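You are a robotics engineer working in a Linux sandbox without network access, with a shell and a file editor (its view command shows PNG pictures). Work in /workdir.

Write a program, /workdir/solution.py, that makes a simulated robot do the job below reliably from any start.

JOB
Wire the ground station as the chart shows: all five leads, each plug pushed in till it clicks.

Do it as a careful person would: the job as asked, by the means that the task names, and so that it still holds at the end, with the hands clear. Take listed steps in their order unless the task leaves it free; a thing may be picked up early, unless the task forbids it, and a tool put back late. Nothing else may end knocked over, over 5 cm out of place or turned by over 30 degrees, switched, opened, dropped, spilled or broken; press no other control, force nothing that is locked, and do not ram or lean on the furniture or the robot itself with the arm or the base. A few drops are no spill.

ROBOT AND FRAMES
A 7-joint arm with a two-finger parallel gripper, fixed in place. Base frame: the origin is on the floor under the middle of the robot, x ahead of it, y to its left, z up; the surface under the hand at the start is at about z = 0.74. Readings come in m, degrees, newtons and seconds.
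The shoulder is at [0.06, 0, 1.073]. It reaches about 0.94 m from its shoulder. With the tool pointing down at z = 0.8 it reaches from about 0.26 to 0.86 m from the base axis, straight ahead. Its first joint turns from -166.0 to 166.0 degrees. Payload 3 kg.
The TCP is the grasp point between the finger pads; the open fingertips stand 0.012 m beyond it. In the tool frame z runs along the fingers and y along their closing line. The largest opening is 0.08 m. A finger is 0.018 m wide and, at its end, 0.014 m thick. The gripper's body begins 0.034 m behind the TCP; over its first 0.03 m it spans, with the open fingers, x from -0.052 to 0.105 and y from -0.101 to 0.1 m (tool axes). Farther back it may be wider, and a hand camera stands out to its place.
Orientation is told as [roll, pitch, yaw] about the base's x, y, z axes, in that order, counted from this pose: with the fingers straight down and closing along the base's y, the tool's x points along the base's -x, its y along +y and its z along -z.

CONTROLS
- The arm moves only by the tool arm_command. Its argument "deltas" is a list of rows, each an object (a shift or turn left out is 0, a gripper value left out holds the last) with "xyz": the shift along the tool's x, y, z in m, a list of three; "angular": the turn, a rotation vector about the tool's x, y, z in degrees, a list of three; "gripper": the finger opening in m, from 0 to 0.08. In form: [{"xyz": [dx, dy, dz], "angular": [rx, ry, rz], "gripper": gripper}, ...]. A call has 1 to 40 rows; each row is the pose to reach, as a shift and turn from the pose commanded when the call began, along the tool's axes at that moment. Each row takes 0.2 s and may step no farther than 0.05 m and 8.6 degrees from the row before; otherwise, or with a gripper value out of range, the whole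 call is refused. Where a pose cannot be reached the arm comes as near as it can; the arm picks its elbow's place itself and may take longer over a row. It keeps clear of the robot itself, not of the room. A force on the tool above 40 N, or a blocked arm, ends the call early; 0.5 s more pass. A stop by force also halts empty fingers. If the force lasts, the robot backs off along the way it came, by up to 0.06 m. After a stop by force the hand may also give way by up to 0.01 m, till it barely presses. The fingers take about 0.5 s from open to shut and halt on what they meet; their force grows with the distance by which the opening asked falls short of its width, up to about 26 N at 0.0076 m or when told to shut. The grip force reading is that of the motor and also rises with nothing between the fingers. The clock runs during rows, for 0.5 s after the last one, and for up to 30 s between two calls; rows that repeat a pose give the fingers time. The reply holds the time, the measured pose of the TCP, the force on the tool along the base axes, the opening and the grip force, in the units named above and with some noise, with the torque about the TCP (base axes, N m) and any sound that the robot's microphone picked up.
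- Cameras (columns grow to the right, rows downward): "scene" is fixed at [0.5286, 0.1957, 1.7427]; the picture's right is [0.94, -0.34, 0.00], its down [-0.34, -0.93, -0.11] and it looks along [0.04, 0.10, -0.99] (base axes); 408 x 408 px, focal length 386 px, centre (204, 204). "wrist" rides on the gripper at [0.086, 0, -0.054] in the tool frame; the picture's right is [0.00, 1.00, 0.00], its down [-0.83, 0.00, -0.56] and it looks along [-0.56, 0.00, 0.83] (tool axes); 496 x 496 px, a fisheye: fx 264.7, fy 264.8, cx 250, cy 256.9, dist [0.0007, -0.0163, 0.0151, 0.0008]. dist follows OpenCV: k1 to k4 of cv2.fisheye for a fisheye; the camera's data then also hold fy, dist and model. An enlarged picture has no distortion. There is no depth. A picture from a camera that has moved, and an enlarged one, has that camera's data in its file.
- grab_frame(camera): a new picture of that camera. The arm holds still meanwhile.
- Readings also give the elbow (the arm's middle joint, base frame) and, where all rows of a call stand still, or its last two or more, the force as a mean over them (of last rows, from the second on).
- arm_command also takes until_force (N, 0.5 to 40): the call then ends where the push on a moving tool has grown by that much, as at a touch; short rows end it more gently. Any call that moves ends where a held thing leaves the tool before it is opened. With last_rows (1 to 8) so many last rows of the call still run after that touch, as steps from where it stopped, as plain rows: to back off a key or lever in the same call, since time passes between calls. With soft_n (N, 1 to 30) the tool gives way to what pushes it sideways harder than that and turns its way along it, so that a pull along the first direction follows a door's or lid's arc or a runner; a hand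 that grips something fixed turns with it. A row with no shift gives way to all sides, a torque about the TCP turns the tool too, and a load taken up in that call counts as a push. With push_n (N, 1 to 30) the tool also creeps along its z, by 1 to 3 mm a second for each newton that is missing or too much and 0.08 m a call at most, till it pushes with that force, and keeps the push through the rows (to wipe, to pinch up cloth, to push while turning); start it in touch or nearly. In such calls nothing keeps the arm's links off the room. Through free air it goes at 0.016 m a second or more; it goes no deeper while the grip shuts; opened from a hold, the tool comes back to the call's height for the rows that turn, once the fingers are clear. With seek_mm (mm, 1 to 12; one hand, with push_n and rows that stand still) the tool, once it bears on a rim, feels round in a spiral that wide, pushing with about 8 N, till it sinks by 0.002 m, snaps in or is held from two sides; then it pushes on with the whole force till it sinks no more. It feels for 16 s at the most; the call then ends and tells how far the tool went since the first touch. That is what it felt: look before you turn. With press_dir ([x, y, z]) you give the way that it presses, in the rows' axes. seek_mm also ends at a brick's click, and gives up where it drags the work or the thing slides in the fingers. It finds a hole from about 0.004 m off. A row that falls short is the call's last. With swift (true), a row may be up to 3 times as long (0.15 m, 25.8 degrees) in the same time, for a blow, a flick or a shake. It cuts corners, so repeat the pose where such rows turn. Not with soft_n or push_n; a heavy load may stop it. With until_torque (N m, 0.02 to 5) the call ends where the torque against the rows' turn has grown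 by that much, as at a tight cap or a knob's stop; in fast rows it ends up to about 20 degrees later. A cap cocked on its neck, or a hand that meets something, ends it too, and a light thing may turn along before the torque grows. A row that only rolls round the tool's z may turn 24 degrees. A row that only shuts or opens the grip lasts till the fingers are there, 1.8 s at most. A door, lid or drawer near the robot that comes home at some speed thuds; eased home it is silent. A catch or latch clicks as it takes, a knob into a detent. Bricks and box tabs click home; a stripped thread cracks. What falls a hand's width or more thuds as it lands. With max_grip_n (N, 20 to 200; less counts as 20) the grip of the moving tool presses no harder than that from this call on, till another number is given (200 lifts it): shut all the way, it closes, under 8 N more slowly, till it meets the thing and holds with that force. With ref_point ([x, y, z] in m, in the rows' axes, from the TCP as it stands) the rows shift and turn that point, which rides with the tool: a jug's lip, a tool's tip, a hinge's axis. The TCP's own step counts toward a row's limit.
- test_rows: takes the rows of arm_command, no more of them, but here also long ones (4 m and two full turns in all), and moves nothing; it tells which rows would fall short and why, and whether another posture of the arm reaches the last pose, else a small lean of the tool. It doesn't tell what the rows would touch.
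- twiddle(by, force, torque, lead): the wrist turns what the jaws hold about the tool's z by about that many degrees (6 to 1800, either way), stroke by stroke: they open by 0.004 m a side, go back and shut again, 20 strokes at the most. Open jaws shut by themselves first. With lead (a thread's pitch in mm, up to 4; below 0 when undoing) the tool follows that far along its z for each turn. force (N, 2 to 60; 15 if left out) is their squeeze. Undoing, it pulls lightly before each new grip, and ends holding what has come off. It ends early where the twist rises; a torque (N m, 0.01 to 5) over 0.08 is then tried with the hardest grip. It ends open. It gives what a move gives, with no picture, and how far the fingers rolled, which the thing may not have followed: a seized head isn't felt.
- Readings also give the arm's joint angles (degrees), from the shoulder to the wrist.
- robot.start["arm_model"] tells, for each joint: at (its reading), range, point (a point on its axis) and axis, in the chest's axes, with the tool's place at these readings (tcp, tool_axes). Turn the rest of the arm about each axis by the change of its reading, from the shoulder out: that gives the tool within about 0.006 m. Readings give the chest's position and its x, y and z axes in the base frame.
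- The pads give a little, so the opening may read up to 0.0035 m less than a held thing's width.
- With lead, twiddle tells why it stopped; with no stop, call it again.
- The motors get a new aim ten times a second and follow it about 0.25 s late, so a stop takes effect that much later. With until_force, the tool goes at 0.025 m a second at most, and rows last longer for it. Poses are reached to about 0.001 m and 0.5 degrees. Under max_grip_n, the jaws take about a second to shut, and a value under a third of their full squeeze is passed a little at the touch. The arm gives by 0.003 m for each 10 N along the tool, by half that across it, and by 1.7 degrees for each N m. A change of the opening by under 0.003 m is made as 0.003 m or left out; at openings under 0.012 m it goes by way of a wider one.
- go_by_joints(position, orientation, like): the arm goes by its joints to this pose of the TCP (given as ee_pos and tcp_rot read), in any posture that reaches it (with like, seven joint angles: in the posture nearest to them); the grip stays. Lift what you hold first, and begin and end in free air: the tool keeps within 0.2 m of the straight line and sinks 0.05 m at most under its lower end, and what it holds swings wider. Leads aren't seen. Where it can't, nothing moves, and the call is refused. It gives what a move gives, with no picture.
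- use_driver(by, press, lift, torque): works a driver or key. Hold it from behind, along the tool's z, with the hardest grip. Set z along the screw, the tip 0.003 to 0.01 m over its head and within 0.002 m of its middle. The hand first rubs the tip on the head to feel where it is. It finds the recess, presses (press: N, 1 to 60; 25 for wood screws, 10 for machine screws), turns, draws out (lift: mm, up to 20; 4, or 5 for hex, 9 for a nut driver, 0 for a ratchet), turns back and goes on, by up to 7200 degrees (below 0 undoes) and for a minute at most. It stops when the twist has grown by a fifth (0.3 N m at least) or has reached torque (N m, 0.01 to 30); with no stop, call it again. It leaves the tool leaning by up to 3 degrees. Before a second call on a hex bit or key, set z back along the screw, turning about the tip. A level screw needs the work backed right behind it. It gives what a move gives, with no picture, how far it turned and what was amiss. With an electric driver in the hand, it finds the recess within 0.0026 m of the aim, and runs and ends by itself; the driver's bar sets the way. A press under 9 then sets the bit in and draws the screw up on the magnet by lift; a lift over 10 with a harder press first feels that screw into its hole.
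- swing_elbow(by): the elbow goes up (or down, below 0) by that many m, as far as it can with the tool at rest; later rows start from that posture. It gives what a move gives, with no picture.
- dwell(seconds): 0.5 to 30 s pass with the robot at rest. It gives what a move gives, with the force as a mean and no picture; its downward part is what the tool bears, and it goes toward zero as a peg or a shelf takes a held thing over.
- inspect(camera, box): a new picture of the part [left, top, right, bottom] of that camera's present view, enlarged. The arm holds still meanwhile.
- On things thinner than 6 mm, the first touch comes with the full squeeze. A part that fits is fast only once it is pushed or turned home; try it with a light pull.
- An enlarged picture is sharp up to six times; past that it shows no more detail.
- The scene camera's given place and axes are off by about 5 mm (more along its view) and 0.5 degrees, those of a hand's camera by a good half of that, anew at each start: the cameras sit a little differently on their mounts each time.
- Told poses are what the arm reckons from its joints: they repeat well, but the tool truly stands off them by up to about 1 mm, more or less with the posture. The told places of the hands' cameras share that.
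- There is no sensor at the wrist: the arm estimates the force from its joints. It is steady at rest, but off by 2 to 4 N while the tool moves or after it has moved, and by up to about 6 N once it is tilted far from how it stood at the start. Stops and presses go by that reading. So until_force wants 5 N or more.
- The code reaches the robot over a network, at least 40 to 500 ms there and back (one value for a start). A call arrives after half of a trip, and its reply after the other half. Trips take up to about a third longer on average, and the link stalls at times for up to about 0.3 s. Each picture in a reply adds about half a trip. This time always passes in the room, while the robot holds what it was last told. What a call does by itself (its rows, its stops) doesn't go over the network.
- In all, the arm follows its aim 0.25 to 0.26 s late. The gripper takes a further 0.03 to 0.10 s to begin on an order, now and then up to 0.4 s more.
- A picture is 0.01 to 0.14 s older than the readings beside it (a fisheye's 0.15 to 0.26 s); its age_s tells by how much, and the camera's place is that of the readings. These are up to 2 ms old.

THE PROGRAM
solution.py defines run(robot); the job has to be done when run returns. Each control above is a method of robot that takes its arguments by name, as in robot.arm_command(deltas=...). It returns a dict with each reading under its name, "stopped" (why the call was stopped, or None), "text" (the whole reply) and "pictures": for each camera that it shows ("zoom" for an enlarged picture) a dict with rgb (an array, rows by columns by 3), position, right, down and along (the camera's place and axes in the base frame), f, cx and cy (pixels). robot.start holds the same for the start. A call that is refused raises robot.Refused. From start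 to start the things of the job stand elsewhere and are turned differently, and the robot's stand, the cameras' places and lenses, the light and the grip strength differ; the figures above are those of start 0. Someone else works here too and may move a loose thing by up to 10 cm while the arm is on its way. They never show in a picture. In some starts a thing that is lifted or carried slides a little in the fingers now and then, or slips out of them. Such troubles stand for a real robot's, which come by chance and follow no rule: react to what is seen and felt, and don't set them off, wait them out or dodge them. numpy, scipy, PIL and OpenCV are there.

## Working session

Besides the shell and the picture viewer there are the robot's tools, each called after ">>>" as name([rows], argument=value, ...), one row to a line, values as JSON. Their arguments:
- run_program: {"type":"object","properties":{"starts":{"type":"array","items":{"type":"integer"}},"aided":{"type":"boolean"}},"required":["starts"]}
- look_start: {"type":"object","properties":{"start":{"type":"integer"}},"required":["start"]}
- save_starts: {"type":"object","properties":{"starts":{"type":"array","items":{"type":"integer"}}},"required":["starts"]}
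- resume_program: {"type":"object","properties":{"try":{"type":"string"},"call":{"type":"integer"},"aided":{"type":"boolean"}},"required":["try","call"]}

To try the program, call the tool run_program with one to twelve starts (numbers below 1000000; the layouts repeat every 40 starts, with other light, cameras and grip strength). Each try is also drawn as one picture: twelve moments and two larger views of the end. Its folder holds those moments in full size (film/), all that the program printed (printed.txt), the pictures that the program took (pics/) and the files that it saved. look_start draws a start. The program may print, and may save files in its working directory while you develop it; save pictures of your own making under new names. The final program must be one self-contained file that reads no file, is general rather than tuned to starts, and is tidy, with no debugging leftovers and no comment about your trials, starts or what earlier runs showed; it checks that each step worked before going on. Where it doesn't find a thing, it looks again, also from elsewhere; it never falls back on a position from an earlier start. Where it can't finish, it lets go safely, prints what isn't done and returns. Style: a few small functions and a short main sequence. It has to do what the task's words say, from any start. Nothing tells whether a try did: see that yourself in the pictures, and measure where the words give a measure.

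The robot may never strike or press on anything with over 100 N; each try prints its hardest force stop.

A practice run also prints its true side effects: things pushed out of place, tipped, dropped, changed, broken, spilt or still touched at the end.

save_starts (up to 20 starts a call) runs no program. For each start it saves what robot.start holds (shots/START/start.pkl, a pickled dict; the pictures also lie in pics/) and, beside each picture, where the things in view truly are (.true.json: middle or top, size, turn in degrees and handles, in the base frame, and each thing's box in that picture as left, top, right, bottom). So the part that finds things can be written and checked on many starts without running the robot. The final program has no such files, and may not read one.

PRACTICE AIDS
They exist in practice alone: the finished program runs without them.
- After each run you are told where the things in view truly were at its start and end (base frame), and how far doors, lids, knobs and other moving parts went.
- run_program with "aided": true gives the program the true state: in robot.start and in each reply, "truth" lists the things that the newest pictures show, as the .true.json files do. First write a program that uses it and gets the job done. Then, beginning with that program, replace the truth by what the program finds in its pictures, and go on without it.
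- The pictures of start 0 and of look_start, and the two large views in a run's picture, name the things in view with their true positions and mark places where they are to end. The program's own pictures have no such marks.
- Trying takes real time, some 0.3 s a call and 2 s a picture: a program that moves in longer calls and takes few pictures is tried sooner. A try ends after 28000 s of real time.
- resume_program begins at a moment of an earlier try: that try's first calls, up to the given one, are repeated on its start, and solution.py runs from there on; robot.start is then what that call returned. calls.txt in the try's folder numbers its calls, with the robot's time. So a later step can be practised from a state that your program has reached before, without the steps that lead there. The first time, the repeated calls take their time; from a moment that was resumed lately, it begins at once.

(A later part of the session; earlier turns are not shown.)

>>> run_program(starts=[53,47,50,58,59,60,61,62,63,64])

```text
start 53: the program ran to its end; ended at 637 s after 415 calls; force stops 0; side effects: none; picture: runs/025_start53/film.png
truly, at the start (base frame, m): yellow lead middle [0.346, 0.408, 0.744]; yellow lead plug middle [0.362, 0.505, 0.745], turned -24.0 degrees; yellow lead plug middle [0.406, 0.488, 0.745], turned -24.0 degrees; red lead middle [0.342, 0.369, 0.743]; red lead plug middle [0.437, 0.437, 0.746], turned -65.0 degrees; red lead plug middle [0.457, 0.393, 0.745], turned -65.0 degrees; white lead middle [0.457, 0.271, 0.742]; white lead plug middle [0.497, 0.364, 0.744], turned -36.0 degrees; white lead plug middle [0.535, 0.335, 0.744], turned -36.0 degrees; blue lead middle [0.544, 0.214, 0.742]; blue lead plug middle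 [0.586, 0.324, 0.745], turned -33.0 degrees; blue lead plug middle [0.627, 0.298, 0.745], turned -33.0 degrees; black lead middle [0.623, 0.145, 0.742]; black lead plug middle [0.656, 0.237, 0.745], turned -34.0 degrees; black lead plug middle [0.696, 0.211, 0.745], turned -34.0 degrees; wiring chart middle [0.707, 0.59, 0.888], turned -49.0 degrees
truly, at the end (base frame, m): yellow lead middle [0.382, 0.481, 0.764]; yellow lead plug middle [0.415, 0.582, 0.776], turned -45.0 degrees; yellow lead plug middle [0.485, 0.511, 0.776], turned -45.0 degrees; red lead middle [0.441, 0.405, 0.758]; red lead plug middle [0.445, 0.547, 0.776], turned -45.0 degrees; red lead plug middle [0.586, 0.406, 0.776], turned -45.0 degrees; white lead middle [0.504, 0.36, 0.759]; white lead plug middle [0.517, 0.477, 0.776], turned -45.0 degrees; white lead plug middle [0.619, 0.374, 0.776], turned -45.0 degrees; blue lead middle [0.55, 0.297, 0.758]; blue lead plug middle [0.548, 0.443, 0.776], turned -45.0 degrees; blue lead plug middle [0.693, 0.298, 0.776], turned -46.0 degrees; black lead middle [0.624, 0.241, 0.758]; black lead plug middle [0.649, 0.34, 0.775], turned -46.0 degrees; black lead plug middle [0.731, 0.261, 0.776], turned -45.0 degrees; lithium cell middle [0.955, 0.014, 0.779], turned 135.0 degrees
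r5 n193 8 blu (345,-59,5) h-26 s0.88 c3.6 a-2 m10 e(28,-8,13) | dz 10.7 F2 gap 8.8 MISS | --
r6 n215 8 blu (344,-58,6) h-34 s0.97 c6.8 CABLE p3 a-50 m4 | dz 0.7 F-1 gap -1.8 | park (309,-119) --
r11 n360 3 whi (201,-92,5) h37 s1.04 c2.9 a-3 e(-29,3,11) | dz -0.2 F-0 gap -0.9 | own 0.56 oth 0.36 park (170,-109) --
10 of 10 plugs have clicked home.
rounds 13 cal 35 0.13 outs [0.8, 1.0, 1.2, 0.5, 0.8, 0.5, 0.8, 1.8, 0.9, 1.2] real 824

start 47: the program ran to its end; ended at 599 s after 418 calls; force stops 0; side effects: none; picture: runs/025_start47/film.png
truly, at the start (base frame, m): yellow lead middle [0.293, 0.593, 0.742]; yellow lead plug middle [0.349, 0.676, 0.745], turned -48.0 degrees; yellow lead plug middle [0.382, 0.64, 0.745], turned -48.0 degrees; red lead middle [0.332, 0.521, 0.742]; red lead plug middle [0.416, 0.603, 0.745], turned -57.0 degrees; red lead plug middle [0.442, 0.563, 0.745], turned -57.0 degrees; white lead middle [0.466, 0.481, 0.742]; white lead plug middle [0.505, 0.576, 0.744], turned -36.0 degrees; white lead plug middle [0.544, 0.547, 0.744], turned -36.0 degrees; blue lead middle [0.485, 0.393, 0.742]; blue lead plug middle [0.586, 0.452, 0.745], turned -72.0 degrees; blue lead plug middle [0.601, 0.406, 0.745], turned -72.0 degrees; black lead middle [0.533, 0.278, 0.742]; black lead plug middle [0.607, 0.341, 0.745], turned -64.0 degrees; black lead plug middle [0.629, 0.298, 0.745], turned -64.0 degrees
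truly, at the end (base frame, m): yellow lead middle [0.383, 0.622, 0.759]; yellow lead plug middle [0.415, 0.723, 0.776], turned -45.0 degrees; yellow lead plug middle [0.485, 0.652, 0.776], turned -45.0 degrees; red lead middle [0.442, 0.545, 0.757]; red lead plug middle [0.445, 0.688, 0.776], turned -45.0 degrees; red lead plug middle [0.585, 0.547, 0.775], turned -45.0 degrees; white lead middle [0.502, 0.503, 0.761]; white lead plug middle [0.517, 0.619, 0.776], turned -45.0 degrees; white lead plug middle [0.619, 0.516, 0.776], turned -45.0 degrees; blue lead middle [0.549, 0.44, 0.759]; blue lead plug middle [0.548, 0.585, 0.776], turned -45.0 degrees; blue lead plug middle [0.694, 0.439, 0.776], turned -45.0 degrees; black lead middle [0.627, 0.378, 0.759]; black lead plug middle [0.651, 0.482, 0.776], turned -45.0 degrees; black lead plug middle [0.731, 0.402, 0.776], turned -45.0 degrees; lithium cell middle [0.955, 0.156, 0.779], turned 135.0 degrees
r5 n189 6 whi (215,-43,6) h-5 s1.18 c1.6 p3 a-2 m-10 l6 | dz 11.6 F2 gap 9.1 MISS | --
r10 n330 7 bla (359,-103,4) h55 s1.02 c2.4 p4 a-2 m-10 e(-9,9,4) | dz 0.1 F3 gap -1.1 | own 0.62 oth 0.34 park (340,-79) --
10 of 10 plugs have clicked home.
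rounds 14 cal 35 0.32 outs [0.8, 1.5, 0.8, 0.7, 0.9, 1.0, 0.8, 0.8, 0.5, 0.5] real 746

start 50: the program ran to its end; ended at 604 s after 422 calls; force stops 1, the hardest at 40 N; side effects: none; picture: runs/025_start50/film.png
truly, at the start (base frame, m): yellow lead middle [0.306, 0.451, 0.742]; yellow lead plug middle [0.361, 0.534, 0.745], turned -47.0 degrees; yellow lead plug middle [0.393, 0.499, 0.745], turned -47.0 degrees; red lead middle [0.383, 0.407, 0.742]; red lead plug middle [0.474, 0.482, 0.745], turned -62.0 degrees; red lead plug middle [0.496, 0.439, 0.745], turned -62.0 degrees; white lead middle [0.443, 0.317, 0.742]; white lead plug middle [0.521, 0.384, 0.744], turned -63.0 degrees; white lead plug middle [0.542, 0.341, 0.744], turned -63.0 degrees; blue lead middle [0.548, 0.223, 0.744]; blue lead plug middle [0.605, 0.321, 0.745], turned -39.0 degrees; blue lead plug middle [0.642, 0.291, 0.745], turned -39.0 degrees; black lead middle [0.508, 0.181, 0.742]; black lead plug middle [0.556, 0.266, 0.745], turned -43.0 degrees; black lead plug middle [0.591, 0.234, 0.745], turned -43.0 degrees
truly, at the end (base frame, m): yellow lead middle [0.38, 0.487, 0.758]; yellow lead plug middle [0.415, 0.582, 0.776], turned -45.0 degrees; yellow lead plug middle [0.485, 0.511, 0.776], turned -45.0 degrees; red lead middle [0.442, 0.404, 0.758]; red lead plug middle [0.445, 0.547, 0.776], turned -45.0 degrees; red lead plug middle [0.585, 0.406, 0.776], turned -45.0 degrees; white lead middle [0.502, 0.361, 0.758]; white lead plug middle [0.517, 0.477, 0.776], turned -45.0 degrees; white lead plug middle [0.619, 0.374, 0.775], turned -45.0 degrees; blue lead middle [0.547, 0.301, 0.759]; blue lead plug middle [0.548, 0.443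, 0.776], turned -45.0 degrees; blue lead plug middle [0.694, 0.298, 0.776], turned -45.0 degrees; black lead middle [0.627, 0.237, 0.759]; black lead plug middle [0.651, 0.341, 0.776], turned -45.0 degrees; black lead plug middle [0.731, 0.261, 0.776], turned -45.0 degrees; lithium cell middle [0.955, 0.014, 0.779], turned 135.0 degrees
r1 n70 2 yel (66,-54,6) h-22 s1.26 c0.8 a-2 m10 l3 | dz 0.4 F1 gap -1.3 | own 0.76 oth 0.00 dep -9.1 pus -6.2 dep -9.2 pus -3.0 OK
   !! short 175 [ 0.0007 -0.0089 -0.0013]
r3 n138 1 red (115,-41,6) h18 s1.13 c4.3 p4 a-6 m-10 l6 e(12,-9,14) | dz 3.0 F7 gap -1.5 | own 0.88 oth 0.00 dep -7.9 dep -8.0 dep -11.5 dep -8.0 dep -7.5 pus -1.9 OK
r5 n217 3 whi (213,-64,8) h29 s1.17 c1.1 p4 a1 m-10 | dz 0.1 F0 gap -0.9 | own 0.74 oth 0.00 pus -8.6 pus -2.0 OK
   !! call 291 stopped in row 5: the force on the tool passed its limit at 40 N (the readings are from after the stop); the commanded pose is now the measured one [2.3, 0.4, 1.7]
10 of 10 plugs have clicked home.
rounds 12 cal 35 0.12 outs [1.2, 1.5, 1.5, 0.5, 0.8, 1.5, 0.8, 0.8, 1.0, 0.8] real 774

start 58: the program ran to its end; ended at 566 s after 370 calls; force stops 0; side effects: none; picture: runs/025_start58/film.png
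truly, at the start (base frame, m): yellow lead middle [0.319, 0.518, 0.742]; yellow lead plug middle [0.366, 0.605, 0.745], turned -42.0 degrees; yellow lead plug middle [0.402, 0.573, 0.745], turned -42.0 degrees; red lead middle [0.371, 0.414, 0.742]; red lead plug middle [0.428, 0.517, 0.745], turned -41.0 degrees; red lead plug middle [0.465, 0.485, 0.745], turned -41.0 degrees; white lead middle [0.463, 0.359, 0.742]; white lead plug middle [0.488, 0.457, 0.744], turned -28.0 degrees; white lead plug middle [0.53, 0.434, 0.744], turned -28.0 degrees; blue lead middle [0.56, 0.263, 0.744]; blue lead plug middle [0.589, 0.376, 0.745], turned -26.0 degrees; blue lead plug middle [0.632, 0.355, 0.745], turned -27.0 degrees; black lead middle [0.58, 0.207, 0.742]; black lead plug middle [0.643, 0.281, 0.745], turned -53.0 degrees; black lead plug middle [0.671, 0.243, 0.745], turned -54.0 degrees
truly, at the end (base frame, m): yellow lead middle [0.384, 0.551, 0.759]; yellow lead plug middle [0.415, 0.652, 0.776], turned -45.0 degrees; yellow lead plug middle [0.485, 0.582, 0.776], turned -45.0 degrees; red lead middle [0.437, 0.481, 0.76]; red lead plug middle [0.445, 0.617, 0.776], turned -45.0 degrees; red lead plug middle [0.584, 0.477, 0.775], turned -49.0 degrees; white lead middle [0.502, 0.432, 0.76]; white lead plug middle [0.517, 0.548, 0.776], turned -45.0 degrees; white lead plug middle [0.619, 0.445, 0.776], turned -45.0 degrees; blue lead middle [0.549, 0.369, 0.758]; blue lead plug middle [0.548, 0.514, 0.776], turned -45.0 degrees; blue lead plug middle [0.694, 0.368, 0.776], turned -45.0 degrees; black lead middle [0.627, 0.306, 0.764]; black lead plug middle [0.651, 0.412, 0.776], turned -45.0 degrees; black lead plug middle [0.731, 0.332, 0.776],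 turned -45.0 degrees; wiring chart middle [0.795, 0.586, 0.888], turned -51.0 degrees
r4 n158 9 bla (470,-119,4) h-9 s1.18 c0.2 p5 a-2 | dz -0.4 F1 gap -1.3 | own 0.87 oth 0.02 dep -9.0 dep -5.9 pus 0.03 OK
r5 n194 7 bla (389,-47,4) h15 s0.79 c6.4 CABLE a-50 m8 | dz -0.1 F1 gap -1.8 | park (420,-99) --
10 of 10 plugs have clicked home.
rounds 11 cal 35 0.15 outs [1.5, 0.8, 1.0, 1.4, 0.9, 1.8, 0.9, 0.8, 0.8, 1.2] real 724

start 59: the program ran to its end; ended at 986 s after 677 calls; force stops 0; side effects: none; picture: runs/025_start59/film.png
truly, at the start (base frame, m): yellow lead middle [0.191, 0.521, 0.742]; yellow lead plug middle [0.25, 0.601, 0.745], turned -50.0 degrees; yellow lead plug middle [0.281, 0.564, 0.745], turned -50.0 degrees; red lead middle [0.275, 0.515, 0.742]; red lead plug middle [0.341, 0.613, 0.745], turned -46.0 degrees; red lead plug middle [0.375, 0.578, 0.745], turned -46.0 degrees; white lead middle [0.356, 0.445, 0.742]; white lead plug middle [0.421, 0.523, 0.744], turned -53.0 degrees; white lead plug middle [0.45, 0.485, 0.744], turned -53.0 degrees; blue lead middle [0.377, 0.366, 0.742]; blue lead plug middle [0.476, 0.429, 0.745], turned -69.0 degrees; blue lead plug middle [0.492, 0.384, 0.745], turned -69.0 degrees; black lead middle [0.535, 0.236, 0.742]; black lead plug middle [0.556, 0.332, 0.745], turned -26.0 degrees; black lead plug middle [0.599, 0.311, 0.745], turned -26.0 degrees
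truly, at the end (base frame, m): yellow lead middle [0.275, 0.594, 0.763]; yellow lead plug middle [0.309, 0.688, 0.776], turned -45.0 degrees; yellow lead plug middle [0.379, 0.617, 0.776], turned -46.0 degrees; red lead middle [0.331, 0.515, 0.763]; red lead plug middle [0.339, 0.653, 0.776], turned -45.0 degrees; red lead plug middle [0.479, 0.513, 0.776], turned -47.0 degrees; white lead middle [0.398, 0.465, 0.771]; white lead plug middle [0.411, 0.583, 0.776], turned -45.0 degrees; white lead plug middle [0.513, 0.48, 0.776], turned -45.0 degrees; blue lead middle [0.442, 0.406, 0.758]; blue lead plug middle [0.442, 0.549, 0.776], turned -45.0 degrees; blue lead plug middle [0.588, 0.404, 0.776], turned -46.0 degrees; black lead middle [0.521, 0.343, 0.759]; black lead plug middle [0.545, 0.447, 0.776], turned -45.0 degrees; black lead plug middle [0.624, 0.367, 0.776], turned -45.0 degrees; lithium cell middle [0.849, 0.12, 0.779], turned 135.0 degrees
   !! short 201 [-0.0001 -0.0085 -0.0062]
   !! short 202 [ 0.0001 -0.0082 -0.0064]
   !! short 203 [-0.0002 -0.0089 -0.0061]
   !! short 204 [ 0.     -0.0085 -0.0064]
r5 n188 2 yel (62,-113,5) h-33 s1.18 c5.2 a-3 z17 e(-13,8,8) | dz 0.2 F2 gap -1.4 | own 0.91 oth 0.00 dep -8.0 pus 0.01 dep -9.4 pus 6.0 dep -8.8 pus 4.7 dep -8.2 pus 4.5 dep -9.1 pus 5.0 dep -9.0 pus 5.7 dep -9.0 pus 3.9 park (40,-109) --
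r8 n330 1 red (83,-42,5) h28 s1.06 c6.0 CABLE p4 a-39 | dz -0.3 F1 gap -1.3 | park (110,-79) --
r10 n385 6 whi (241,-34,5) h26 s1.00 c6.4 CABLE a-49 | dz -0.2 F3 gap -0.9 | park (279,-79) --
r11 n406 6 whi (284,-70,6) h10 s1.04 c0.2 a-3 | dz 0.3 F2 gap -0.6 | own 0.87 oth 0.00 pus -1.6 pus -1.4 pus -2.1 pus -1.2 pus -1.6 pus -0.82 pus 0.66 park (280,-99) --
r12 n478 6 whi (285,-100,13) h0 s0.85 c1.3 p18 a0 z18 | dz 0.7 F2 gap -0.2 | own 0.73 oth 0.00 pus -9.1 pus -2.5 pus -7.8 pus -7.6 pus -3.1 pus -3.6 pus -5.9 park (290,-59) --
r14 n580 3 whi (203,-56,5) h31 s0.95 c8.6 CABLE a-38 e(29,-7,8) | dz 0.1 F3 gap -0.9 | park (220,-59) --
r15 n603 3 whi (214,-52,5) h25 s1.00 c8.3 CABLE a-47 m4 e(15,-4,8) | dz 0.1 F2 gap -1.3 | park (260,-79) --
10 of 10 plugs have clicked home.
rounds 18 cal 35 0.12 outs [1.5, 1.2, 1.8, 0.8, 0.8, 1.4, 0.6, 0.5, 0.4, 1.2] real 1179

start 60: the program ran to its end; ended at 642 s after 355 calls; force stops 0; side effects: none; picture: runs/025_start60/film.png
truly, at the start (base frame, m): yellow lead middle [0.288, 0.505, 0.742]; yellow lead plug middle [0.33, 0.596, 0.745], turned -39.0 degrees; yellow lead plug middle [0.367, 0.566, 0.745], turned -39.0 degrees; red lead middle [0.319, 0.436, 0.742]; red lead plug middle [0.394, 0.527, 0.745], turned -52.0 degrees; red lead plug middle [0.424, 0.489, 0.745], turned -52.0 degrees; white lead middle [0.397, 0.372, 0.742]; white lead plug middle [0.446, 0.461, 0.744], turned -42.0 degrees; white lead plug middle [0.481, 0.429, 0.744], turned -42.0 degrees; blue lead middle [0.443, 0.259, 0.742]; blue lead plug middle [0.507, 0.358, 0.745], turned -45.0 degrees; blue lead plug middle [0.541, 0.324, 0.745], turned -45.0 degrees; black lead middle [0.566, 0.206, 0.742]; black lead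 plug middle [0.586, 0.302, 0.745], turned -25.0 degrees; black lead plug middle [0.629, 0.281, 0.745], turned -25.0 degrees
truly, at the end (base frame, m): yellow lead middle [0.312, 0.552, 0.759]; yellow lead plug middle [0.344, 0.652, 0.776], turned -45.0 degrees; yellow lead plug middle [0.415, 0.582, 0.776], turned -45.0 degrees; red lead middle [0.37, 0.483, 0.757]; red lead plug middle [0.374, 0.617, 0.776], turned -45.0 degrees; red lead plug middle [0.515, 0.476, 0.775], turned -43.0 degrees; white lead middle [0.43, 0.434, 0.758]; white lead plug middle [0.446, 0.548, 0.776], turned -45.0 degrees; white lead plug middle [0.548, 0.445, 0.776], turned -45.0 degrees; blue lead middle [0.478, 0.37, 0.758]; blue lead plug middle [0.477, 0.514, 0.776], turned -45.0 degrees; blue lead plug middle [0.623, 0.368, 0.776], turned -45.0 degrees; black lead middle [0.556, 0.307, 0.763]; black lead plug middle [0.58, 0.412, 0.776], turned -45.0 degrees; black lead plug middle [0.66, 0.332, 0.776], turned -45.0 degrees; wiring chart middle [0.712, 0.603, 0.888], turned -54.0 degrees
r9 n302 7 bla (389,-44,5) h16 s0.97 c6.8 CABLE p5 a-59 m4 | dz 0.3 F0 gap -1.8 | park (419,-99) --
10 of 10 plugs have clicked home.
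rounds 11 cal 35 0.24 outs [1.0, 1.2, 1.2, 0.5, 0.6, 1.2, 0.0, 1.5, 0.9, 0.8] real 727

start 61: the program ran to its end; ended at 748 s after 486 calls; force stops 0; side effects: none; picture: runs/025_start61/film.png
truly, at the start (base frame, m): yellow lead middle [0.35, 0.441, 0.744]; yellow lead plug middle [0.422, 0.522, 0.745], turned -50.0 degrees; yellow lead plug middle [0.436, 0.47, 0.745], turned -51.0 degrees; red lead middle [0.358, 0.375, 0.743]; red lead plug middle [0.454, 0.418, 0.746], turned -87.0 degrees; red lead plug middle [0.484, 0.385, 0.745], turned -75.0 degrees; white lead middle [0.482, 0.255, 0.742]; white lead plug middle [0.539, 0.34, 0.744], turned -47.0 degrees; white lead plug middle [0.571, 0.305, 0.744], turned -47.0 degrees; blue lead middle [0.506, 0.178, 0.742]; blue lead plug middle [0.595, 0.255, 0.745], turned -61.0 degrees; blue lead plug middle [0.618, 0.213, 0.745], turned -61.0 degrees; black lead middle [0.621, 0.08, 0.742]; black lead plug middle [0.674, 0.162, 0.745], turned -46.0 degrees; black lead plug middle [0.707, 0.127, 0.745], turned -46.0 degrees
truly, at the end (base frame, m): yellow lead middle [0.419, 0.445, 0.76]; yellow lead plug middle [0.45, 0.546, 0.776], turned -45.0 degrees; yellow lead plug middle [0.521, 0.475, 0.776], turned -45.0 degrees; red lead middle [0.472, 0.38, 0.757]; red lead plug middle [0.48, 0.511, 0.776], turned -45.0 degrees; red lead plug middle [0.621, 0.371, 0.776], turned -45.0 degrees; white lead middle [0.54, 0.324, 0.76]; white lead plug middle [0.552, 0.442, 0.776], turned -45.0 degrees; white lead plug middle [0.654, 0.339, 0.776], turned -45.0 degrees; blue lead middle [0.584, 0.265, 0.755]; blue lead plug middle [0.583, 0.408, 0.775], turned -45.0 degrees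; blue lead plug middle [0.729, 0.262, 0.776], turned -45.0 degrees; black lead middle [0.662, 0.201, 0.763]; black lead plug middle [0.686, 0.306, 0.776], turned -45.0 degrees; black lead plug middle [0.766, 0.226, 0.776], turned -45.0 degrees; lithium cell middle [0.99, -0.021, 0.779], turned 135.0 degrees
r2 n97 9 bla (477,-126,5) h-1 s1.05 c0.2 a-3 | dz -0.0 F2 gap -1.1 | own 0.95 oth 0.01 dep -8.5 dep -6.7 pus 0.37 OK
r3 n133 7 bla (386,-41,5) h12 s0.83 c6.9 CABLE p6 a-59 m4 | dz 0.2 F2 gap -1.5 | park (410,-109) --
r7 n249 1 red (145,-65,5) h-41 s1.20 c2.9 a0 m20 | dz 5.6 F3 gap 13.6 MISS | --
r9 n299 3 whi (212,-44,6) h18 s1.03 c4.2 p7 a-5 m-10 l6 e(12,-9,12) | dz -0.3 F2 gap -0.6 | own 0.59 oth 0.00 pus -5.3 pus 1.8 OK
r10 n335 5 red (146,-95,5) h-29 s1.17 c7.0 CABLE a-60 m-4 | dz 0.2 F3 gap -1.3 | park (130,-149) --
r12 n385 1 red (146,-57,8) h-48 s0.99 c8.5 CABLE p-8 a-41 m4 l10 z21 | dz 0.1 F1 gap -1.1 | park (139,-99) --
10 of 10 plugs have clicked home.
rounds 16 cal 35 0.15 outs [1.2, 1.2, 1.2, 0.6, 0.8, 0.8, 0.5, 0.1, 0.4, 0.5] real 940

start 62: the program ran to its end; ended at 666 s after 433 calls; force stops 0; side effects: none; picture: runs/025_start62/film.png
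truly, at the start (base frame, m): yellow lead middle [0.263, 0.502, 0.742]; yellow lead plug middle [0.329, 0.576, 0.745], turned -56.0 degrees; yellow lead plug middle [0.356, 0.536, 0.745], turned -56.0 degrees; red lead middle [0.357, 0.43, 0.742]; red lead plug middle [0.437, 0.516, 0.745], turned -54.0 degrees; red lead plug middle [0.465, 0.477, 0.745], turned -54.0 degrees; white lead middle [0.439, 0.318, 0.742]; white lead plug middle [0.481, 0.411, 0.744], turned -37.0 degrees; white lead plug middle [0.519, 0.381, 0.744], turned -37.0 degrees; blue lead middle [0.564, 0.22, 0.744]; blue lead plug middle [0.552, 0.337, 0.745], turned -6.0 degrees; blue lead plug middle [0.606, 0.331, 0.746], turned -11.0 degrees; black lead middle [0.592, 0.216, 0.745]; black lead plug middle [0.675, 0.261, 0.745], turned -77.0 degrees; black lead plug middle [0.693, 0.218, 0.745], turned -78.0 degrees
truly, at the end (base frame, m): yellow lead middle [0.345, 0.52, 0.758]; yellow lead plug middle [0.379, 0.617, 0.776], turned -45.0 degrees; yellow lead plug middle [0.45, 0.546, 0.776], turned -46.0 degrees; red lead middle [0.402, 0.445, 0.758]; red lead plug middle [0.41, 0.582, 0.776], turned -45.0 degrees; red lead plug middle [0.549, 0.442, 0.776], turned -48.0 degrees; white lead middle [0.468, 0.394, 0.763]; white lead plug middle [0.481, 0.512, 0.775], turned -45.0 degrees; white lead plug middle [0.583, 0.409, 0.776], turned -45.0 degrees; blue lead middle [0.513, 0.335, 0.757]; blue lead plug middle [0.513, 0.478, 0.776], turned -45.0 degrees; blue lead plug middle [0.658, 0.333, 0.776], turned -45.0 degrees; black lead middle [0.592, 0.272, 0.759]; black lead plug middle [0.615, 0.376, 0.775], turned -45.0 degrees; black lead plug middle [0.695, 0.296, 0.776],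 turned -45.0 degrees; wiring chart middle [0.727, 0.65, 0.888], turned -54.0 degrees
r7 n256 3 whi (217,-79,6) h18 s1.00 c3.3 a-3 e(28,9,12) | dz 7.5 F2 gap 5.9 MISS | --
r10 n336 3 whi (206,-70,5) h36 s0.98 c8.6 CABLE p3 a-37 e(29,-4,8) | dz 0.2 F1 gap -1.1 | park (240,-59) --
10 of 10 plugs have clicked home.
rounds 14 cal 35 0.13 outs [1.4, 1.0, 1.5, 0.8, 1.4, 1.3, 0.9, 1.0, 0.9, 1.2] real 847

start 63: the program ran to its end; ended at 786 s after 461 calls; force stops 0; side effects: none; picture: runs/025_start63/film.png
truly, at the start (base frame, m): yellow lead middle [0.333, 0.573, 0.742]; yellow lead plug middle [0.39, 0.655, 0.745], turned -49.0 degrees; yellow lead plug middle [0.422, 0.618, 0.745], turned -49.0 degrees; red lead middle [0.394, 0.468, 0.742]; red lead plug middle [0.452, 0.571, 0.745], turned -41.0 degrees; red lead plug middle [0.488, 0.539, 0.745], turned -41.0 degrees; white lead middle [0.506, 0.422, 0.742]; white lead plug middle [0.546, 0.516, 0.744], turned -36.0 degrees; white lead plug middle [0.584, 0.487, 0.744], turned -36.0 degrees; blue lead middle [0.527, 0.347, 0.742]; blue lead plug middle [0.614, 0.426, 0.745], turned -60.0 degrees; blue lead plug middle [0.639, 0.384, 0.745], turned -60.0 degrees; black lead middle [0.575, 0.228, 0.742]; black lead plug middle [0.64, 0.301, 0.745], turned -56.0 degrees; black lead plug middle [0.667, 0.262, 0.745], turned -56.0 degrees
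truly, at the end (base frame, m): yellow lead middle [0.419, 0.585, 0.763]; yellow lead plug middle [0.45, 0.688, 0.776], turned -45.0 degrees; yellow lead plug middle [0.521, 0.617, 0.776], turned -45.0 degrees; red lead middle [0.478, 0.509, 0.757]; red lead plug middle [0.48, 0.653, 0.776], turned -45.0 degrees; red lead plug middle [0.621, 0.512, 0.776], turned -45.0 degrees; white lead middle [0.537, 0.467, 0.762]; white lead plug middle [0.552, 0.583, 0.776], turned -45.0 degrees; white lead plug middle [0.654, 0.48, 0.776], turned -45.0 degrees; blue lead middle [0.591, 0.401, 0.757]; blue lead plug middle [0.583, 0.549, 0.775], turned -45.0 degrees; blue lead plug middle [0.729, 0.404, 0.777], turned -46.0 degrees; black lead middle [0.662, 0.343, 0.76]; black lead plug middle [0.686, 0.447, 0.776], turned -45.0 degrees; black lead plug middle [0.766, 0.367, 0.776], turned -45.0 degrees; wiring chart middle [0.744, 0.708, 0.888], turned -45.0 degrees
r1 n67 8 blu (346,-90,6) h-34 s1.09 c0.2 p6 a-2 | dz 0.2 F1 gap -1.0 | own 0.85 oth 0.00 pus -6.6 pus 0.23 OK
r3 n134 7 bla (359,-105,4) h55 s1.09 c2.0 a-3 e(-11,8,4) | dz 0.3 F1 gap -1.4 | own 0.62 oth 0.33 park (339,-79) --
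r9 n315 3 whi (190,-61,5) h29 s1.03 c3.2 a-3 m-10 e(-28,-10,11) | dz 0.7 F3 gap -1.2 | bac 26.1 own 0.88 oth 0.00 pus -6.1 pus -3.8 OK
r10 n354 6 whi (224,-31,5) h-9 s0.87 c7.9 CABLE a-39 e(-13,-9,8) | dz 0.7 F0 gap -1.8 | park (190,-79) --
10 of 10 plugs have clicked home.
rounds 15 cal 35 0.18 outs [0.9, 1.0, 0.9, 0.9, 0.5, 0.8, 0.5, 1.5, 0.4, 1.5] real 876

start 64: the program ran to its end; ended at 1304 s after 891 calls; force stops 1, the hardest at 40 N; side effects: none; picture: runs/025_start64/film.png
truly, at the start (base frame, m): yellow lead middle [0.405, 0.476, 0.742]; yellow lead plug middle [0.454, 0.563, 0.745], turned -43.0 degrees; yellow lead plug middle [0.489, 0.53, 0.745], turned -43.0 degrees; red lead middle [0.399, 0.381, 0.742]; red lead plug middle [0.485, 0.461, 0.745], turned -59.0 degrees; red lead plug middle [0.51, 0.42, 0.745], turned -59.0 degrees; white lead middle [0.51, 0.3, 0.742]; white lead plug middle [0.553, 0.392, 0.744], turned -38.0 degrees; white lead plug middle [0.59, 0.362, 0.744], turned -38.0 degrees; blue lead middle [0.605, 0.24, 0.742]; blue lead plug middle [0.663, 0.337, 0.745], turned -47.0 degrees; blue lead plug middle [0.704, 0.309, 0.745], turned -42.0 degrees; black lead middle [0.574, 0.185, 0.744]; black lead plug middle [0.632, 0.264, 0.745], turned -48.0 degrees; black lead plug middle [0.66, 0.23, 0.745], turned -50.0 degrees
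truly, at the end (base frame, m): yellow lead middle [0.453, 0.479, 0.768]; yellow lead plug middle [0.485, 0.582, 0.776], turned -45.0 degrees; yellow lead plug middle [0.556, 0.511, 0.776], turned -45.0 degrees; red lead middle [0.546, 0.39, 0.761]; red lead plug middle [0.516, 0.546, 0.776], turned -44.0 degrees; red lead plug middle [0.655, 0.405, 0.776], turned -46.0 degrees; white lead middle [0.49, 0.42, 0.753]; white lead plug middle [0.587, 0.477, 0.775], turned -46.0 degrees; white lead plug middle [0.568, 0.387, 0.754], turned -77.0 degrees; blue lead middle [0.619, 0.299, 0.76]; blue lead plug middle [0.619, 0.443, 0.776], turned -45.0 degrees; blue lead plug middle [0.765, 0.298, 0.776], turned -45.0 degrees; black lead middle [0.698, 0.235, 0.76]; black lead plug middle [0.72, 0.339, 0.777], turned -43.0 degrees; black lead plug middle [0.801, 0.261, 0.776], turned -45.0 degrees; wiring chart middle [0.826, 0.573, 0.888], turned -53.0 degrees
204 stopped in row 15: the force on the tool passed its limit at 40 N (the readings are from after the stop); the commanded pose is now the measured one [-6.8, -0.1, 3.1]
r5 n190 6 whi (237,-74,5) h-31 s1.07 c3.3 a-3 m10 e(-27,10,12) | dz 0.0 F1 gap -1.0 | bac 30.0 own 0.76 oth 0.00 pus -6.4 pus -4.4 pus -4.0 pus -3.3 pus -3.3 pus -2.4 pus -3.4 park (200,-59) <pop@249> --
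r7 n293 6 whi (191,-37,13) h21 s0.82 c3.6 p24 a1 m-20 z18 | dz 0.0 F2 gap 0.8 MISS | --
r8 n315 6 whi (185,-37,12) h18 s0.80 c6.0 CABLE p22 a-34 m-32 | dz 0.2 F2 gap -1.4 | park (219,-59) --
r9 n338 6 whi (222,-60,15) h8 s0.78 c2.9 p27 a2 z20 | dz -0.8 F1 gap 0.8 MISS | --
r10 n360 6 whi (221,-59,12) h8 s0.83 c1.8 p23 a1 z17 | dz 0.1 F2 gap 0.8 MISS | --
r11 n382 6 whi (222,-59,14) h6 s0.78 c7.9 CABLE p20 a-35 m-32 e(-14,7,8) | dz -0.1 F4 gap -1.8 | park (250,-139) --
r12 n405 6 whi (250,-103,14) h-25 s0.78 c6.1 p14 a-1 m10 z19 e(6,25,0) | dz 0.2 F1 gap 0.6 MISS | --
r13 n426 6 whi (253,-105,13) h-22 s0.80 c7.9 CABLE p22 a-34 m-32 e(-9,12,8) | dz 0.3 F2 gap -1.8 | park (239,-79) --
r14 n449 6 whi (238,-81,15) h-9 s0.80 c2.3 p26 a2 z19 | dz -0.5 F2 gap 0.8 MISS | --
r15 n470 6 whi (238,-80,14) h-8 s0.83 c6.0 CABLE p24 a-33 m-36 | dz 0.0 F3 gap -1.6 | park (190,-79) --
r16 n491 6 whi (191,-79,14) h-1 s0.87 c0.9 p26 a2 z18 | dz 0.6 F2 gap 0.8 MISS | --
r17 n511 6 whi (192,-79,12) h-3 s0.84 c2.4 p20 a-3 z16 | dz 0.5 F2 gap 0.8 MISS | --
r18 n531 6 whi (193,-78,12) h-3 s0.84 c6.0 CABLE p19 a-34 m-32 | dz -0.1 F2 gap -1.4 | park (180,-89) --
r19 n554 6 whi (189,-86,11) h-8 s0.87 c1.8 p17 a-4 | dz 0.8 F3 gap 1.0 MISS | --
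r20 n576 6 whi (190,-86,12) h-8 s0.89 c6.0 CABLE p22 a-34 m-28 | dz -0.3 F2 gap -1.6 | park (229,-99) --
r21 n597 <pop@586> 1 red (62,-46,6) h21 s1.23 c2.2 p5 a-6 m-10 l6 | dz -0.3 F3 gap -1.4 | own 0.84 oth 0.00 dep -10.9 dep -8.4 dep -11.2 dep -10.9 dep -11.1 dep -7.0 pus -1.3 OK
r22 n657 6 whi (237,-103,12) h-20 s0.85 c1.2 p20 a1 z17 | dz 0.7 F2 gap 0.4 | own 0.77 oth 0.00 pus -11.5 pus -10.4 pus -10.3 park (189,-89) --
r23 n705 6 whi (194,-91,14) h-16 s0.83 c1.6 p26 a2 z19 | dz 0.3 F1 gap 0.8 MISS | --
r27 n818 8 blu (349,-54,5) h-28 s0.98 c3.4 a-2 m10 l3 e(28,-9,13) | dz 10.6 F3 gap 8.6 MISS | --
r28 n841 8 blu (348,-54,6) h-31 s1.00 c6.4 CABLE a-50 | dz 0.4 F0 gap -1.4 | park (320,-89) --
Not done: the white lead is not plugged into power unit 5 V OUT.
9 of 10 plugs have clicked home.
rounds 30 cal 35 0.19 outs [1.5, 1.5, 1.8, 1.4, 1.2, 2.5, inf, 4.0, 0.9, 4.2] real 1500
```

```bash
cd /workdir && cat runs/025_start64/lines.txt | cut -c1-220 | head -9; echo; cat runs/025_start59/lines.txt | cut -c1-220; ./py tmp/rv.py 025_start64 5 7 9 14 16 22
```

```text
r0 n38 0 yel (-9,-51,6) h1 s1.27 c0.4 a-2 l3 | dz 0.4 F0 gap -1.6 | own 0.70 oth 0.00 dep -9.4 pus -1.7 OK
r1 n66 2 yel (44,-36,6) h-3 s1.24 c0.8 a-3 l6 | dz -0.3 F2 gap -1.4 | own 0.55 oth 0.01 dep -8.6 pus -1.8 OK
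r2 n93 5 red (130,-108,5) h-14 s1.27 c0.2 a-2 | dz 0.0 F2 gap -1.4 | own 0.88 oth 0.00 dep -6.6 pus 0.03 OK
r3 n125 1 red (87,-91,5) h40 s1.11 c4.1 a-3 e(-29,2,13) | dz 0.1 F2 gap -1.2 | own 0.92 oth 0.00 dep -6.4 pus -0.12 OK
r4 n157 3 whi (181,-96,5) h5 s1.26 c0.2 p5 a-2 | dz 0.5 F2 gap -1.0 | own 0.69 oth 0.00 pus -5.9 pus -1.09 OK
r5 n190 6 whi (237,-74,5) h-31 s1.07 c3.3 a-3 m10 e(-27,10,12) | dz 0.0 F1 gap -1.0 | bac 30.0 own 0.76 oth 0.00 pus -6.4 pus -4.4 pus -4.0 pus -3.3 pus -3.3 pus -2.4 pus -3.4 park (200,-59) <pop@249> --
r6 n264 5 red (239,-23,6) h-22 s1.20 c3.4 a-3 m20 l10 | dz 0.1 F2 gap -1.2 | own 0.90 oth 0.00 dep -5.8 pus -0.57 OK
r7 n293 6 whi (191,-37,13) h21 s0.82 c3.6 p24 a1 m-20 z18 | dz 0.0 F2 gap 0.8 MISS | --
r8 n315 6 whi (185,-37,12) h18 s0.80 c6.0 CABLE p22 a-34 m-32 | dz 0.2 F2 gap -1.4 | park (219,-59) --

r0 n38 9 bla (471,-74,5) h19 s1.17 c0.2 p4 a-2 | dz 0.1 F3 gap -1.3 | own 0.96 oth 0.02 dep -6.8 pus -0.14 OK
r1 n64 7 bla (400,-35,4) h8 s1.16 c1.2 a-3 m-10 l6 | dz -0.1 F2 gap -1.3 | own 0.97 oth 0.02 dep -6.1 pus 0.88 OK
r2 n96 4 blu (300,-76,6) h-24 s0.92 c0.2 a-3 | dz 0.1 F3 gap -0.7 | own 0.99 oth 0.01 pus -0.21 OK
r3 n127 8 blu (342,-93,6) h-40 s1.04 c3.1 a-3 m-10 e(-10,-8,4) | dz 0.3 F1 gap -0.7 | bac 24.7 own 0.95 oth 0.00 pus 0.99 OK
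r4 n157 0 yel (18,-117,3) h-5 s1.20 c0.2 a-3 | dz 0.4 F1 gap -1.4 | own 0.73 oth 0.00 dep -8.3 pus -1.12 OK
r5 n188 2 yel (62,-113,5) h-33 s1.18 c5.2 a-3 z17 e(-13,8,8) | dz 0.2 F2 gap -1.4 | own 0.91 oth 0.00 dep -8.0 pus 0.01 dep -9.4 pus 6.0 dep -8.8 pus 4.7 dep -8.2 pus 4.5 dep -9.1 pus 5.0 dep -9.0 pus 5.7 dep -9.0 pus 3.
r6 n270 2 yel (58,-105,4) h0 s1.28 c2.9 a0 | dz 2.7 F8 gap -1.4 | own 0.70 oth 0.00 dep -8.4 pus -0.93 OK
r7 n300 5 red (123,-42,5) h-1 s1.24 c3.9 a-6 m10 l6 e(2,-13,4) | dz 0.1 F5 gap -1.3 | own 0.90 oth 0.00 dep -6.6 pus -1.15 OK
r8 n330 1 red (83,-42,5) h28 s1.06 c6.0 CABLE p4 a-39 | dz -0.3 F1 gap -1.3 | park (110,-79) --
r9 n353 1 red (107,-78,5) h32 s1.26 c0.2 a-3 | dz 0.6 F2 gap -1.3 | own 0.81 oth 0.00 dep -6.4 pus -1.2 OK
r10 n385 6 whi (241,-34,5) h26 s1.00 c6.4 CABLE a-49 | dz -0.2 F3 gap -0.9 | park (279,-79) --
r11 n406 6 whi (284,-70,6) h10 s1.04 c0.2 a-3 | dz 0.3 F2 gap -0.6 | own 0.87 oth 0.00 pus -1.6 pus -1.4 pus -2.1 pus -1.2 pus -1.6 pus -0.82 pus 0.66 park (280,-99) --
r12 n478 6 whi (285,-100,13) h0 s0.85 c1.3 p18 a0 z18 | dz 0.7 F2 gap -0.2 | own 0.73 oth 0.00 pus -9.1 pus -2.5 pus -7.8 pus -7.6 pus -3.1 pus -3.6 pus -5.9 park (290,-59) --
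r13 n549 6 whi (291,-56,8) h2 s0.84 c1.4 p9 a-1 | dz 0.8 F2 gap -0.6 | own 0.87 oth 0.00 pus -1.8 OK
r14 n580 3 whi (203,-56,5) h31 s0.95 c8.6 CABLE a-38 e(29,-7,8) | dz 0.1 F3 gap -0.9 | park (220,-59) --
r15 n603 3 whi (214,-52,5) h25 s1.00 c8.3 CABLE a-47 m4 e(15,-4,8) | dz 0.1 F2 gap -1.3 | park (260,-79) --
r16 n626 3 whi (234,-65,6) h37 s1.03 c3.4 a-2 m-10 l3 e(28,-9,12) | dz 0.6 F4 gap -0.5 | bac 35.4 own 0.87 oth 0.00 pus -3.6 OK
r17 n656 PRESS 2 out 2.0 | dz -0.3 F1 gap -1.0 | pus -0.86 OK
```

View /workdir/tmp/m.png

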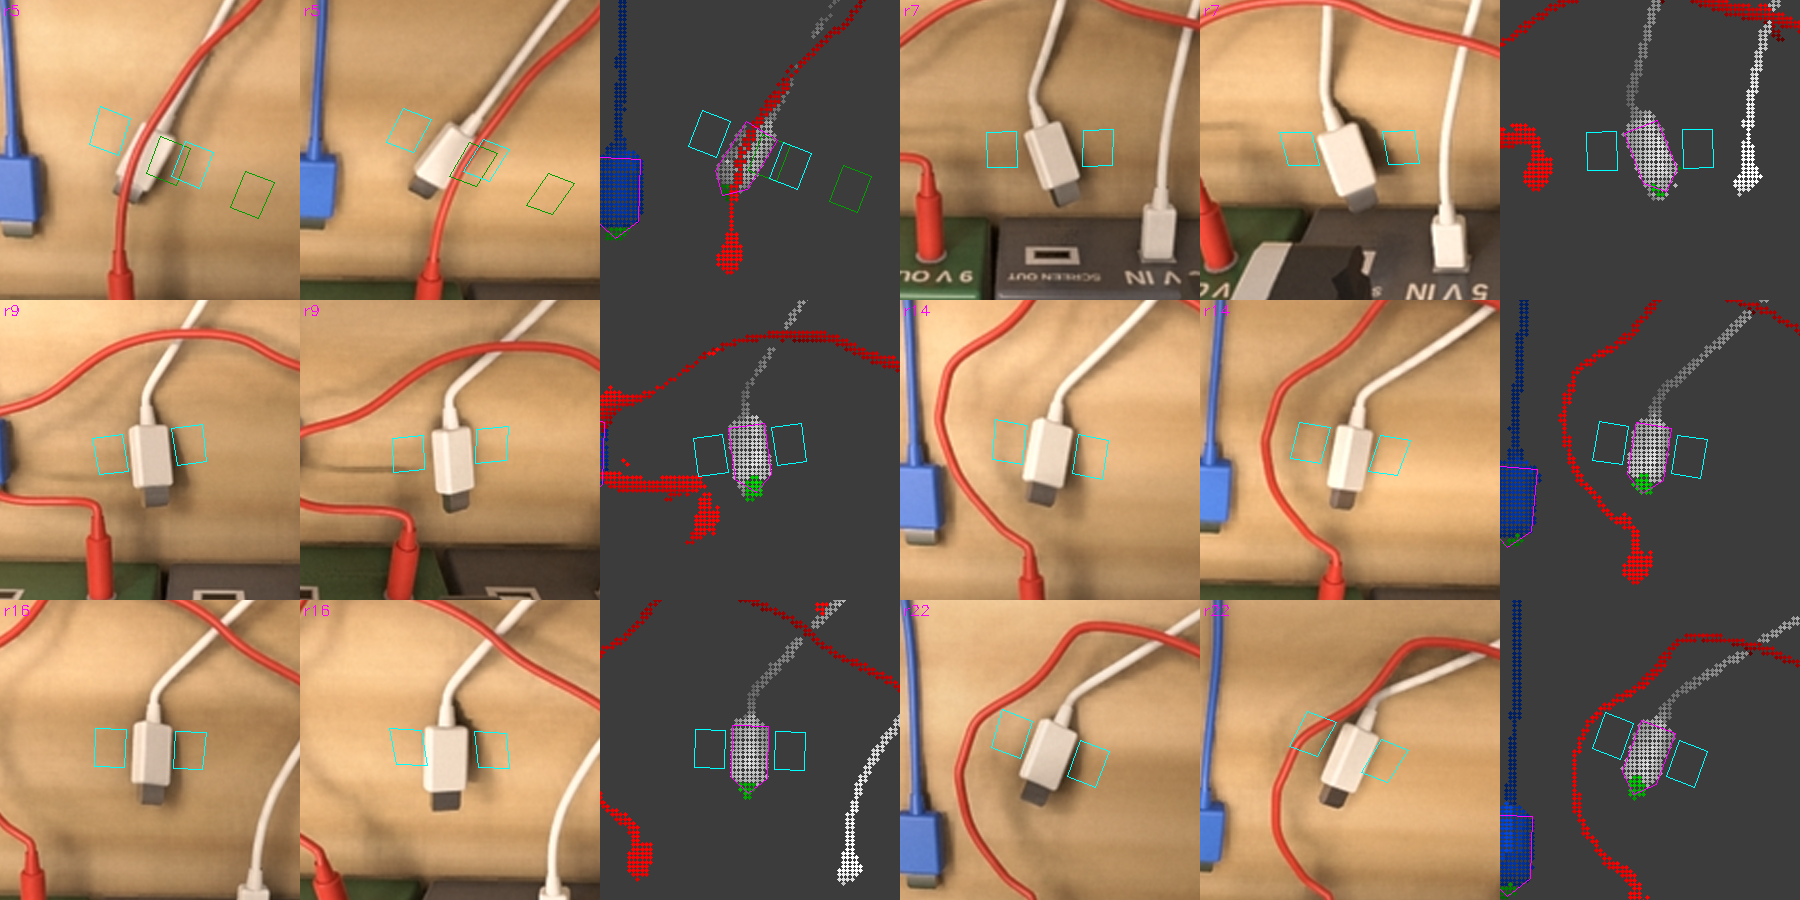

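```bash
cd /workdir && sed -n 405,436p runs/025_start59/calls.txt | cut -c1-260; ./py tmp/rv.py 025_start59 5 11 12 13; cat runs/02[2345]*/lines.txt <(echo) | tr -d '\r' | sed 's/\(OK\|--\)r/\1\nr/g' | grep -v CABLE | grep ' z1[5-9]\| z2' | cut -c1-200
```

```text
405 623.1 s arm_command
406 623.1 s inspect
407 630.0 s arm_command
408 631.0 s arm_command
409 632.0 s arm_command
410 635.6 s arm_command
411 636.3 s arm_command
412 637.1 s arm_command
413 638.1 s arm_command
414 638.1 s inspect
415 640.4 s arm_command
416 642.0 s arm_command
417 642.9 s arm_command
418 643.9 s arm_command
419 644.9 s arm_command
420 645.7 s arm_command
421 649.7 s arm_command
422 650.5 s arm_command
423 651.9 s arm_command
424 652.8 s arm_command
425 653.8 s arm_command
426 654.8 s arm_command
427 655.6 s arm_command
428 659.0 s arm_command
429 659.8 s arm_command
430 661.2 s arm_command
431 662.1 s arm_command
432 663.1 s arm_command
433 664.1 s arm_command
434 664.9 s arm_command
435 668.3 s arm_command
436 669.1 s arm_command
r1 n72 2 yel (68,-71,5) h-25 s1.23 c5.9 a-3 z17 e(-10,-23,0) | dz 0.3 gap -1.3 | bac 34.9 own 0.63 oth 0.00 hei 3.2 pit -1.00 dep -10.3 pus -3.2 OK
r8 n293 8 blu (346,-85,4) h-1 s0.96 c5.6 a-3 z17 e(0,-25,0) | dz 0.1 gap -0.9 | own 0.96 oth 0.01 hei 1.5 pit -2.0 pus -1.8 OK
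r7 n249 9 bla (514,-131,4) h-96 s1.27 c5.6 a-3 z17 e(-25,2,0) | dz 0.4 gap -1.3 | bac 50.8 own 0.97 oth 0.01 hei 0.52 pit -18.0 dep -5.2 pus -1.6 OK
r9 n353 9 bla (464,-93,6) h-28 s1.23 c5.2 a0 z17 e(6,12,0) | dz -0.2 gap -1.3 | own 0.96 oth 0.01 hei -1.5 pit 6.0 dep -5.5 pus 1.9 OK
r9 n376 9 bla (321,-148,5) h154 s0.87 c8.2 a-3 m-10 z17 e(-15,-21,0) | dz -0.2 gap -1.1 | <pop@384> <pop@385> own 0.69 oth 0.31 hei -2.5 pit 18.0 park (300,-129) -- POP
r14 n635 6 whi (204,-235,4) h-52 s1.14 c5.5 a-3 m10 z17 e(9,10,0) | dz 1.9 gap -1.3 | own 0.78 oth 0.00 alo -0.50 pit 0.00 own 0.91 oth 0.00 alo -0.00 pit 1.00 pus 0.06 OK
r8 n291 7 bla (227,-147,8) h85 s0.95 c6.6 a0 m20 z17 | dz -0.2 gap -1.4 | bac 20.7 own 0.77 oth 0.10 alo -5.0 pit 0.00 own 0.93 oth 0.00 alo 0.00 pit 1.00 dep -7.9 dep -8.5 dep -12.1 dep -7.3 pus -2.5
r12 n394 7 bla (353,-34,6) h-18 s0.91 c5.3 a0 m20 l3 z17 | dz 0.2 gap -1.2 | own 0.93 oth 0.04 dep -7.2 pus -2.2 OK
r9 n351 9 bla (343,-126,4) h9 s0.98 c6.0 a0 z17 e(-4,25,0) | dz 2.7 gap -2.2 | own 0.45 oth 0.31 park (350,-59) --
r3 n131 4 blu (292,-109,5) h32 s1.07 c5.8 a-3 z17 e(29,-6,8) | dz 0.2 gap -1.0 | bac 18.5 own 0.96 oth 0.01 pus -0.88 OK
r18 n613 1 red (100,-42,8) h-12 s0.98 c7.8 a-7 m10 l3 z17 e(20,-22,8) | dz 3.3 gap -11.0 MISS | --
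r5 n188 2 yel (62,-113,5) h-33 s1.18 c5.2 a-3 z17 e(-13,8,8) | dz 0.2 F2 gap -1.4 | own 0.91 oth 0.00 dep -8.0 pus 0.01 dep -9.4 pus 6.0 dep -8.8 pus 4.7 dep -8.2 pus 4.5 dep -9.1 pus 5.0 dep -9.0 pus
r12 n478 6 whi (285,-100,13) h0 s0.85 c1.3 p18 a0 z18 | dz 0.7 F2 gap -0.2 | own 0.73 oth 0.00 pus -9.1 pus -2.5 pus -7.8 pus -7.6 pus -3.1 pus -3.6 pus -5.9 park (290,-59) --
r7 n293 6 whi (191,-37,13) h21 s0.82 c3.6 p24 a1 m-20 z18 | dz 0.0 F2 gap 0.8 MISS | --
r9 n338 6 whi (222,-60,15) h8 s0.78 c2.9 p27 a2 z20 | dz -0.8 F1 gap 0.8 MISS | --
r10 n360 6 whi (221,-59,12) h8 s0.83 c1.8 p23 a1 z17 | dz 0.1 F2 gap 0.8 MISS | --
r12 n405 6 whi (250,-103,14) h-25 s0.78 c6.1 p14 a-1 m10 z19 e(6,25,0) | dz 0.2 F1 gap 0.6 MISS | --
r14 n449 6 whi (238,-81,15) h-9 s0.80 c2.3 p26 a2 z19 | dz -0.5 F2 gap 0.8 MISS | --
r16 n491 6 whi (191,-79,14) h-1 s0.87 c0.9 p26 a2 z18 | dz 0.6 F2 gap 0.8 MISS | --
r17 n511 6 whi (192,-79,12) h-3 s0.84 c2.4 p20 a-3 z16 | dz 0.5 F2 gap 0.8 MISS | --
r22 n657 6 whi (237,-103,12) h-20 s0.85 c1.2 p20 a1 z17 | dz 0.7 F2 gap 0.4 | own 0.77 oth 0.00 pus -11.5 pus -10.4 pus -10.3 park (189,-89) --
r23 n705 6 whi (194,-91,14) h-16 s0.83 c1.6 p26 a2 z19 | dz 0.3 F1 gap 0.8 MISS | --
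r24 n725 9 bla (370,-136,4) h-5 s1.25 c3.3 a-3 z17 | dz 0.2 F3 gap -1.4 | own 0.95 oth 0.02 dep -6.8 pus -2.2 OK
```

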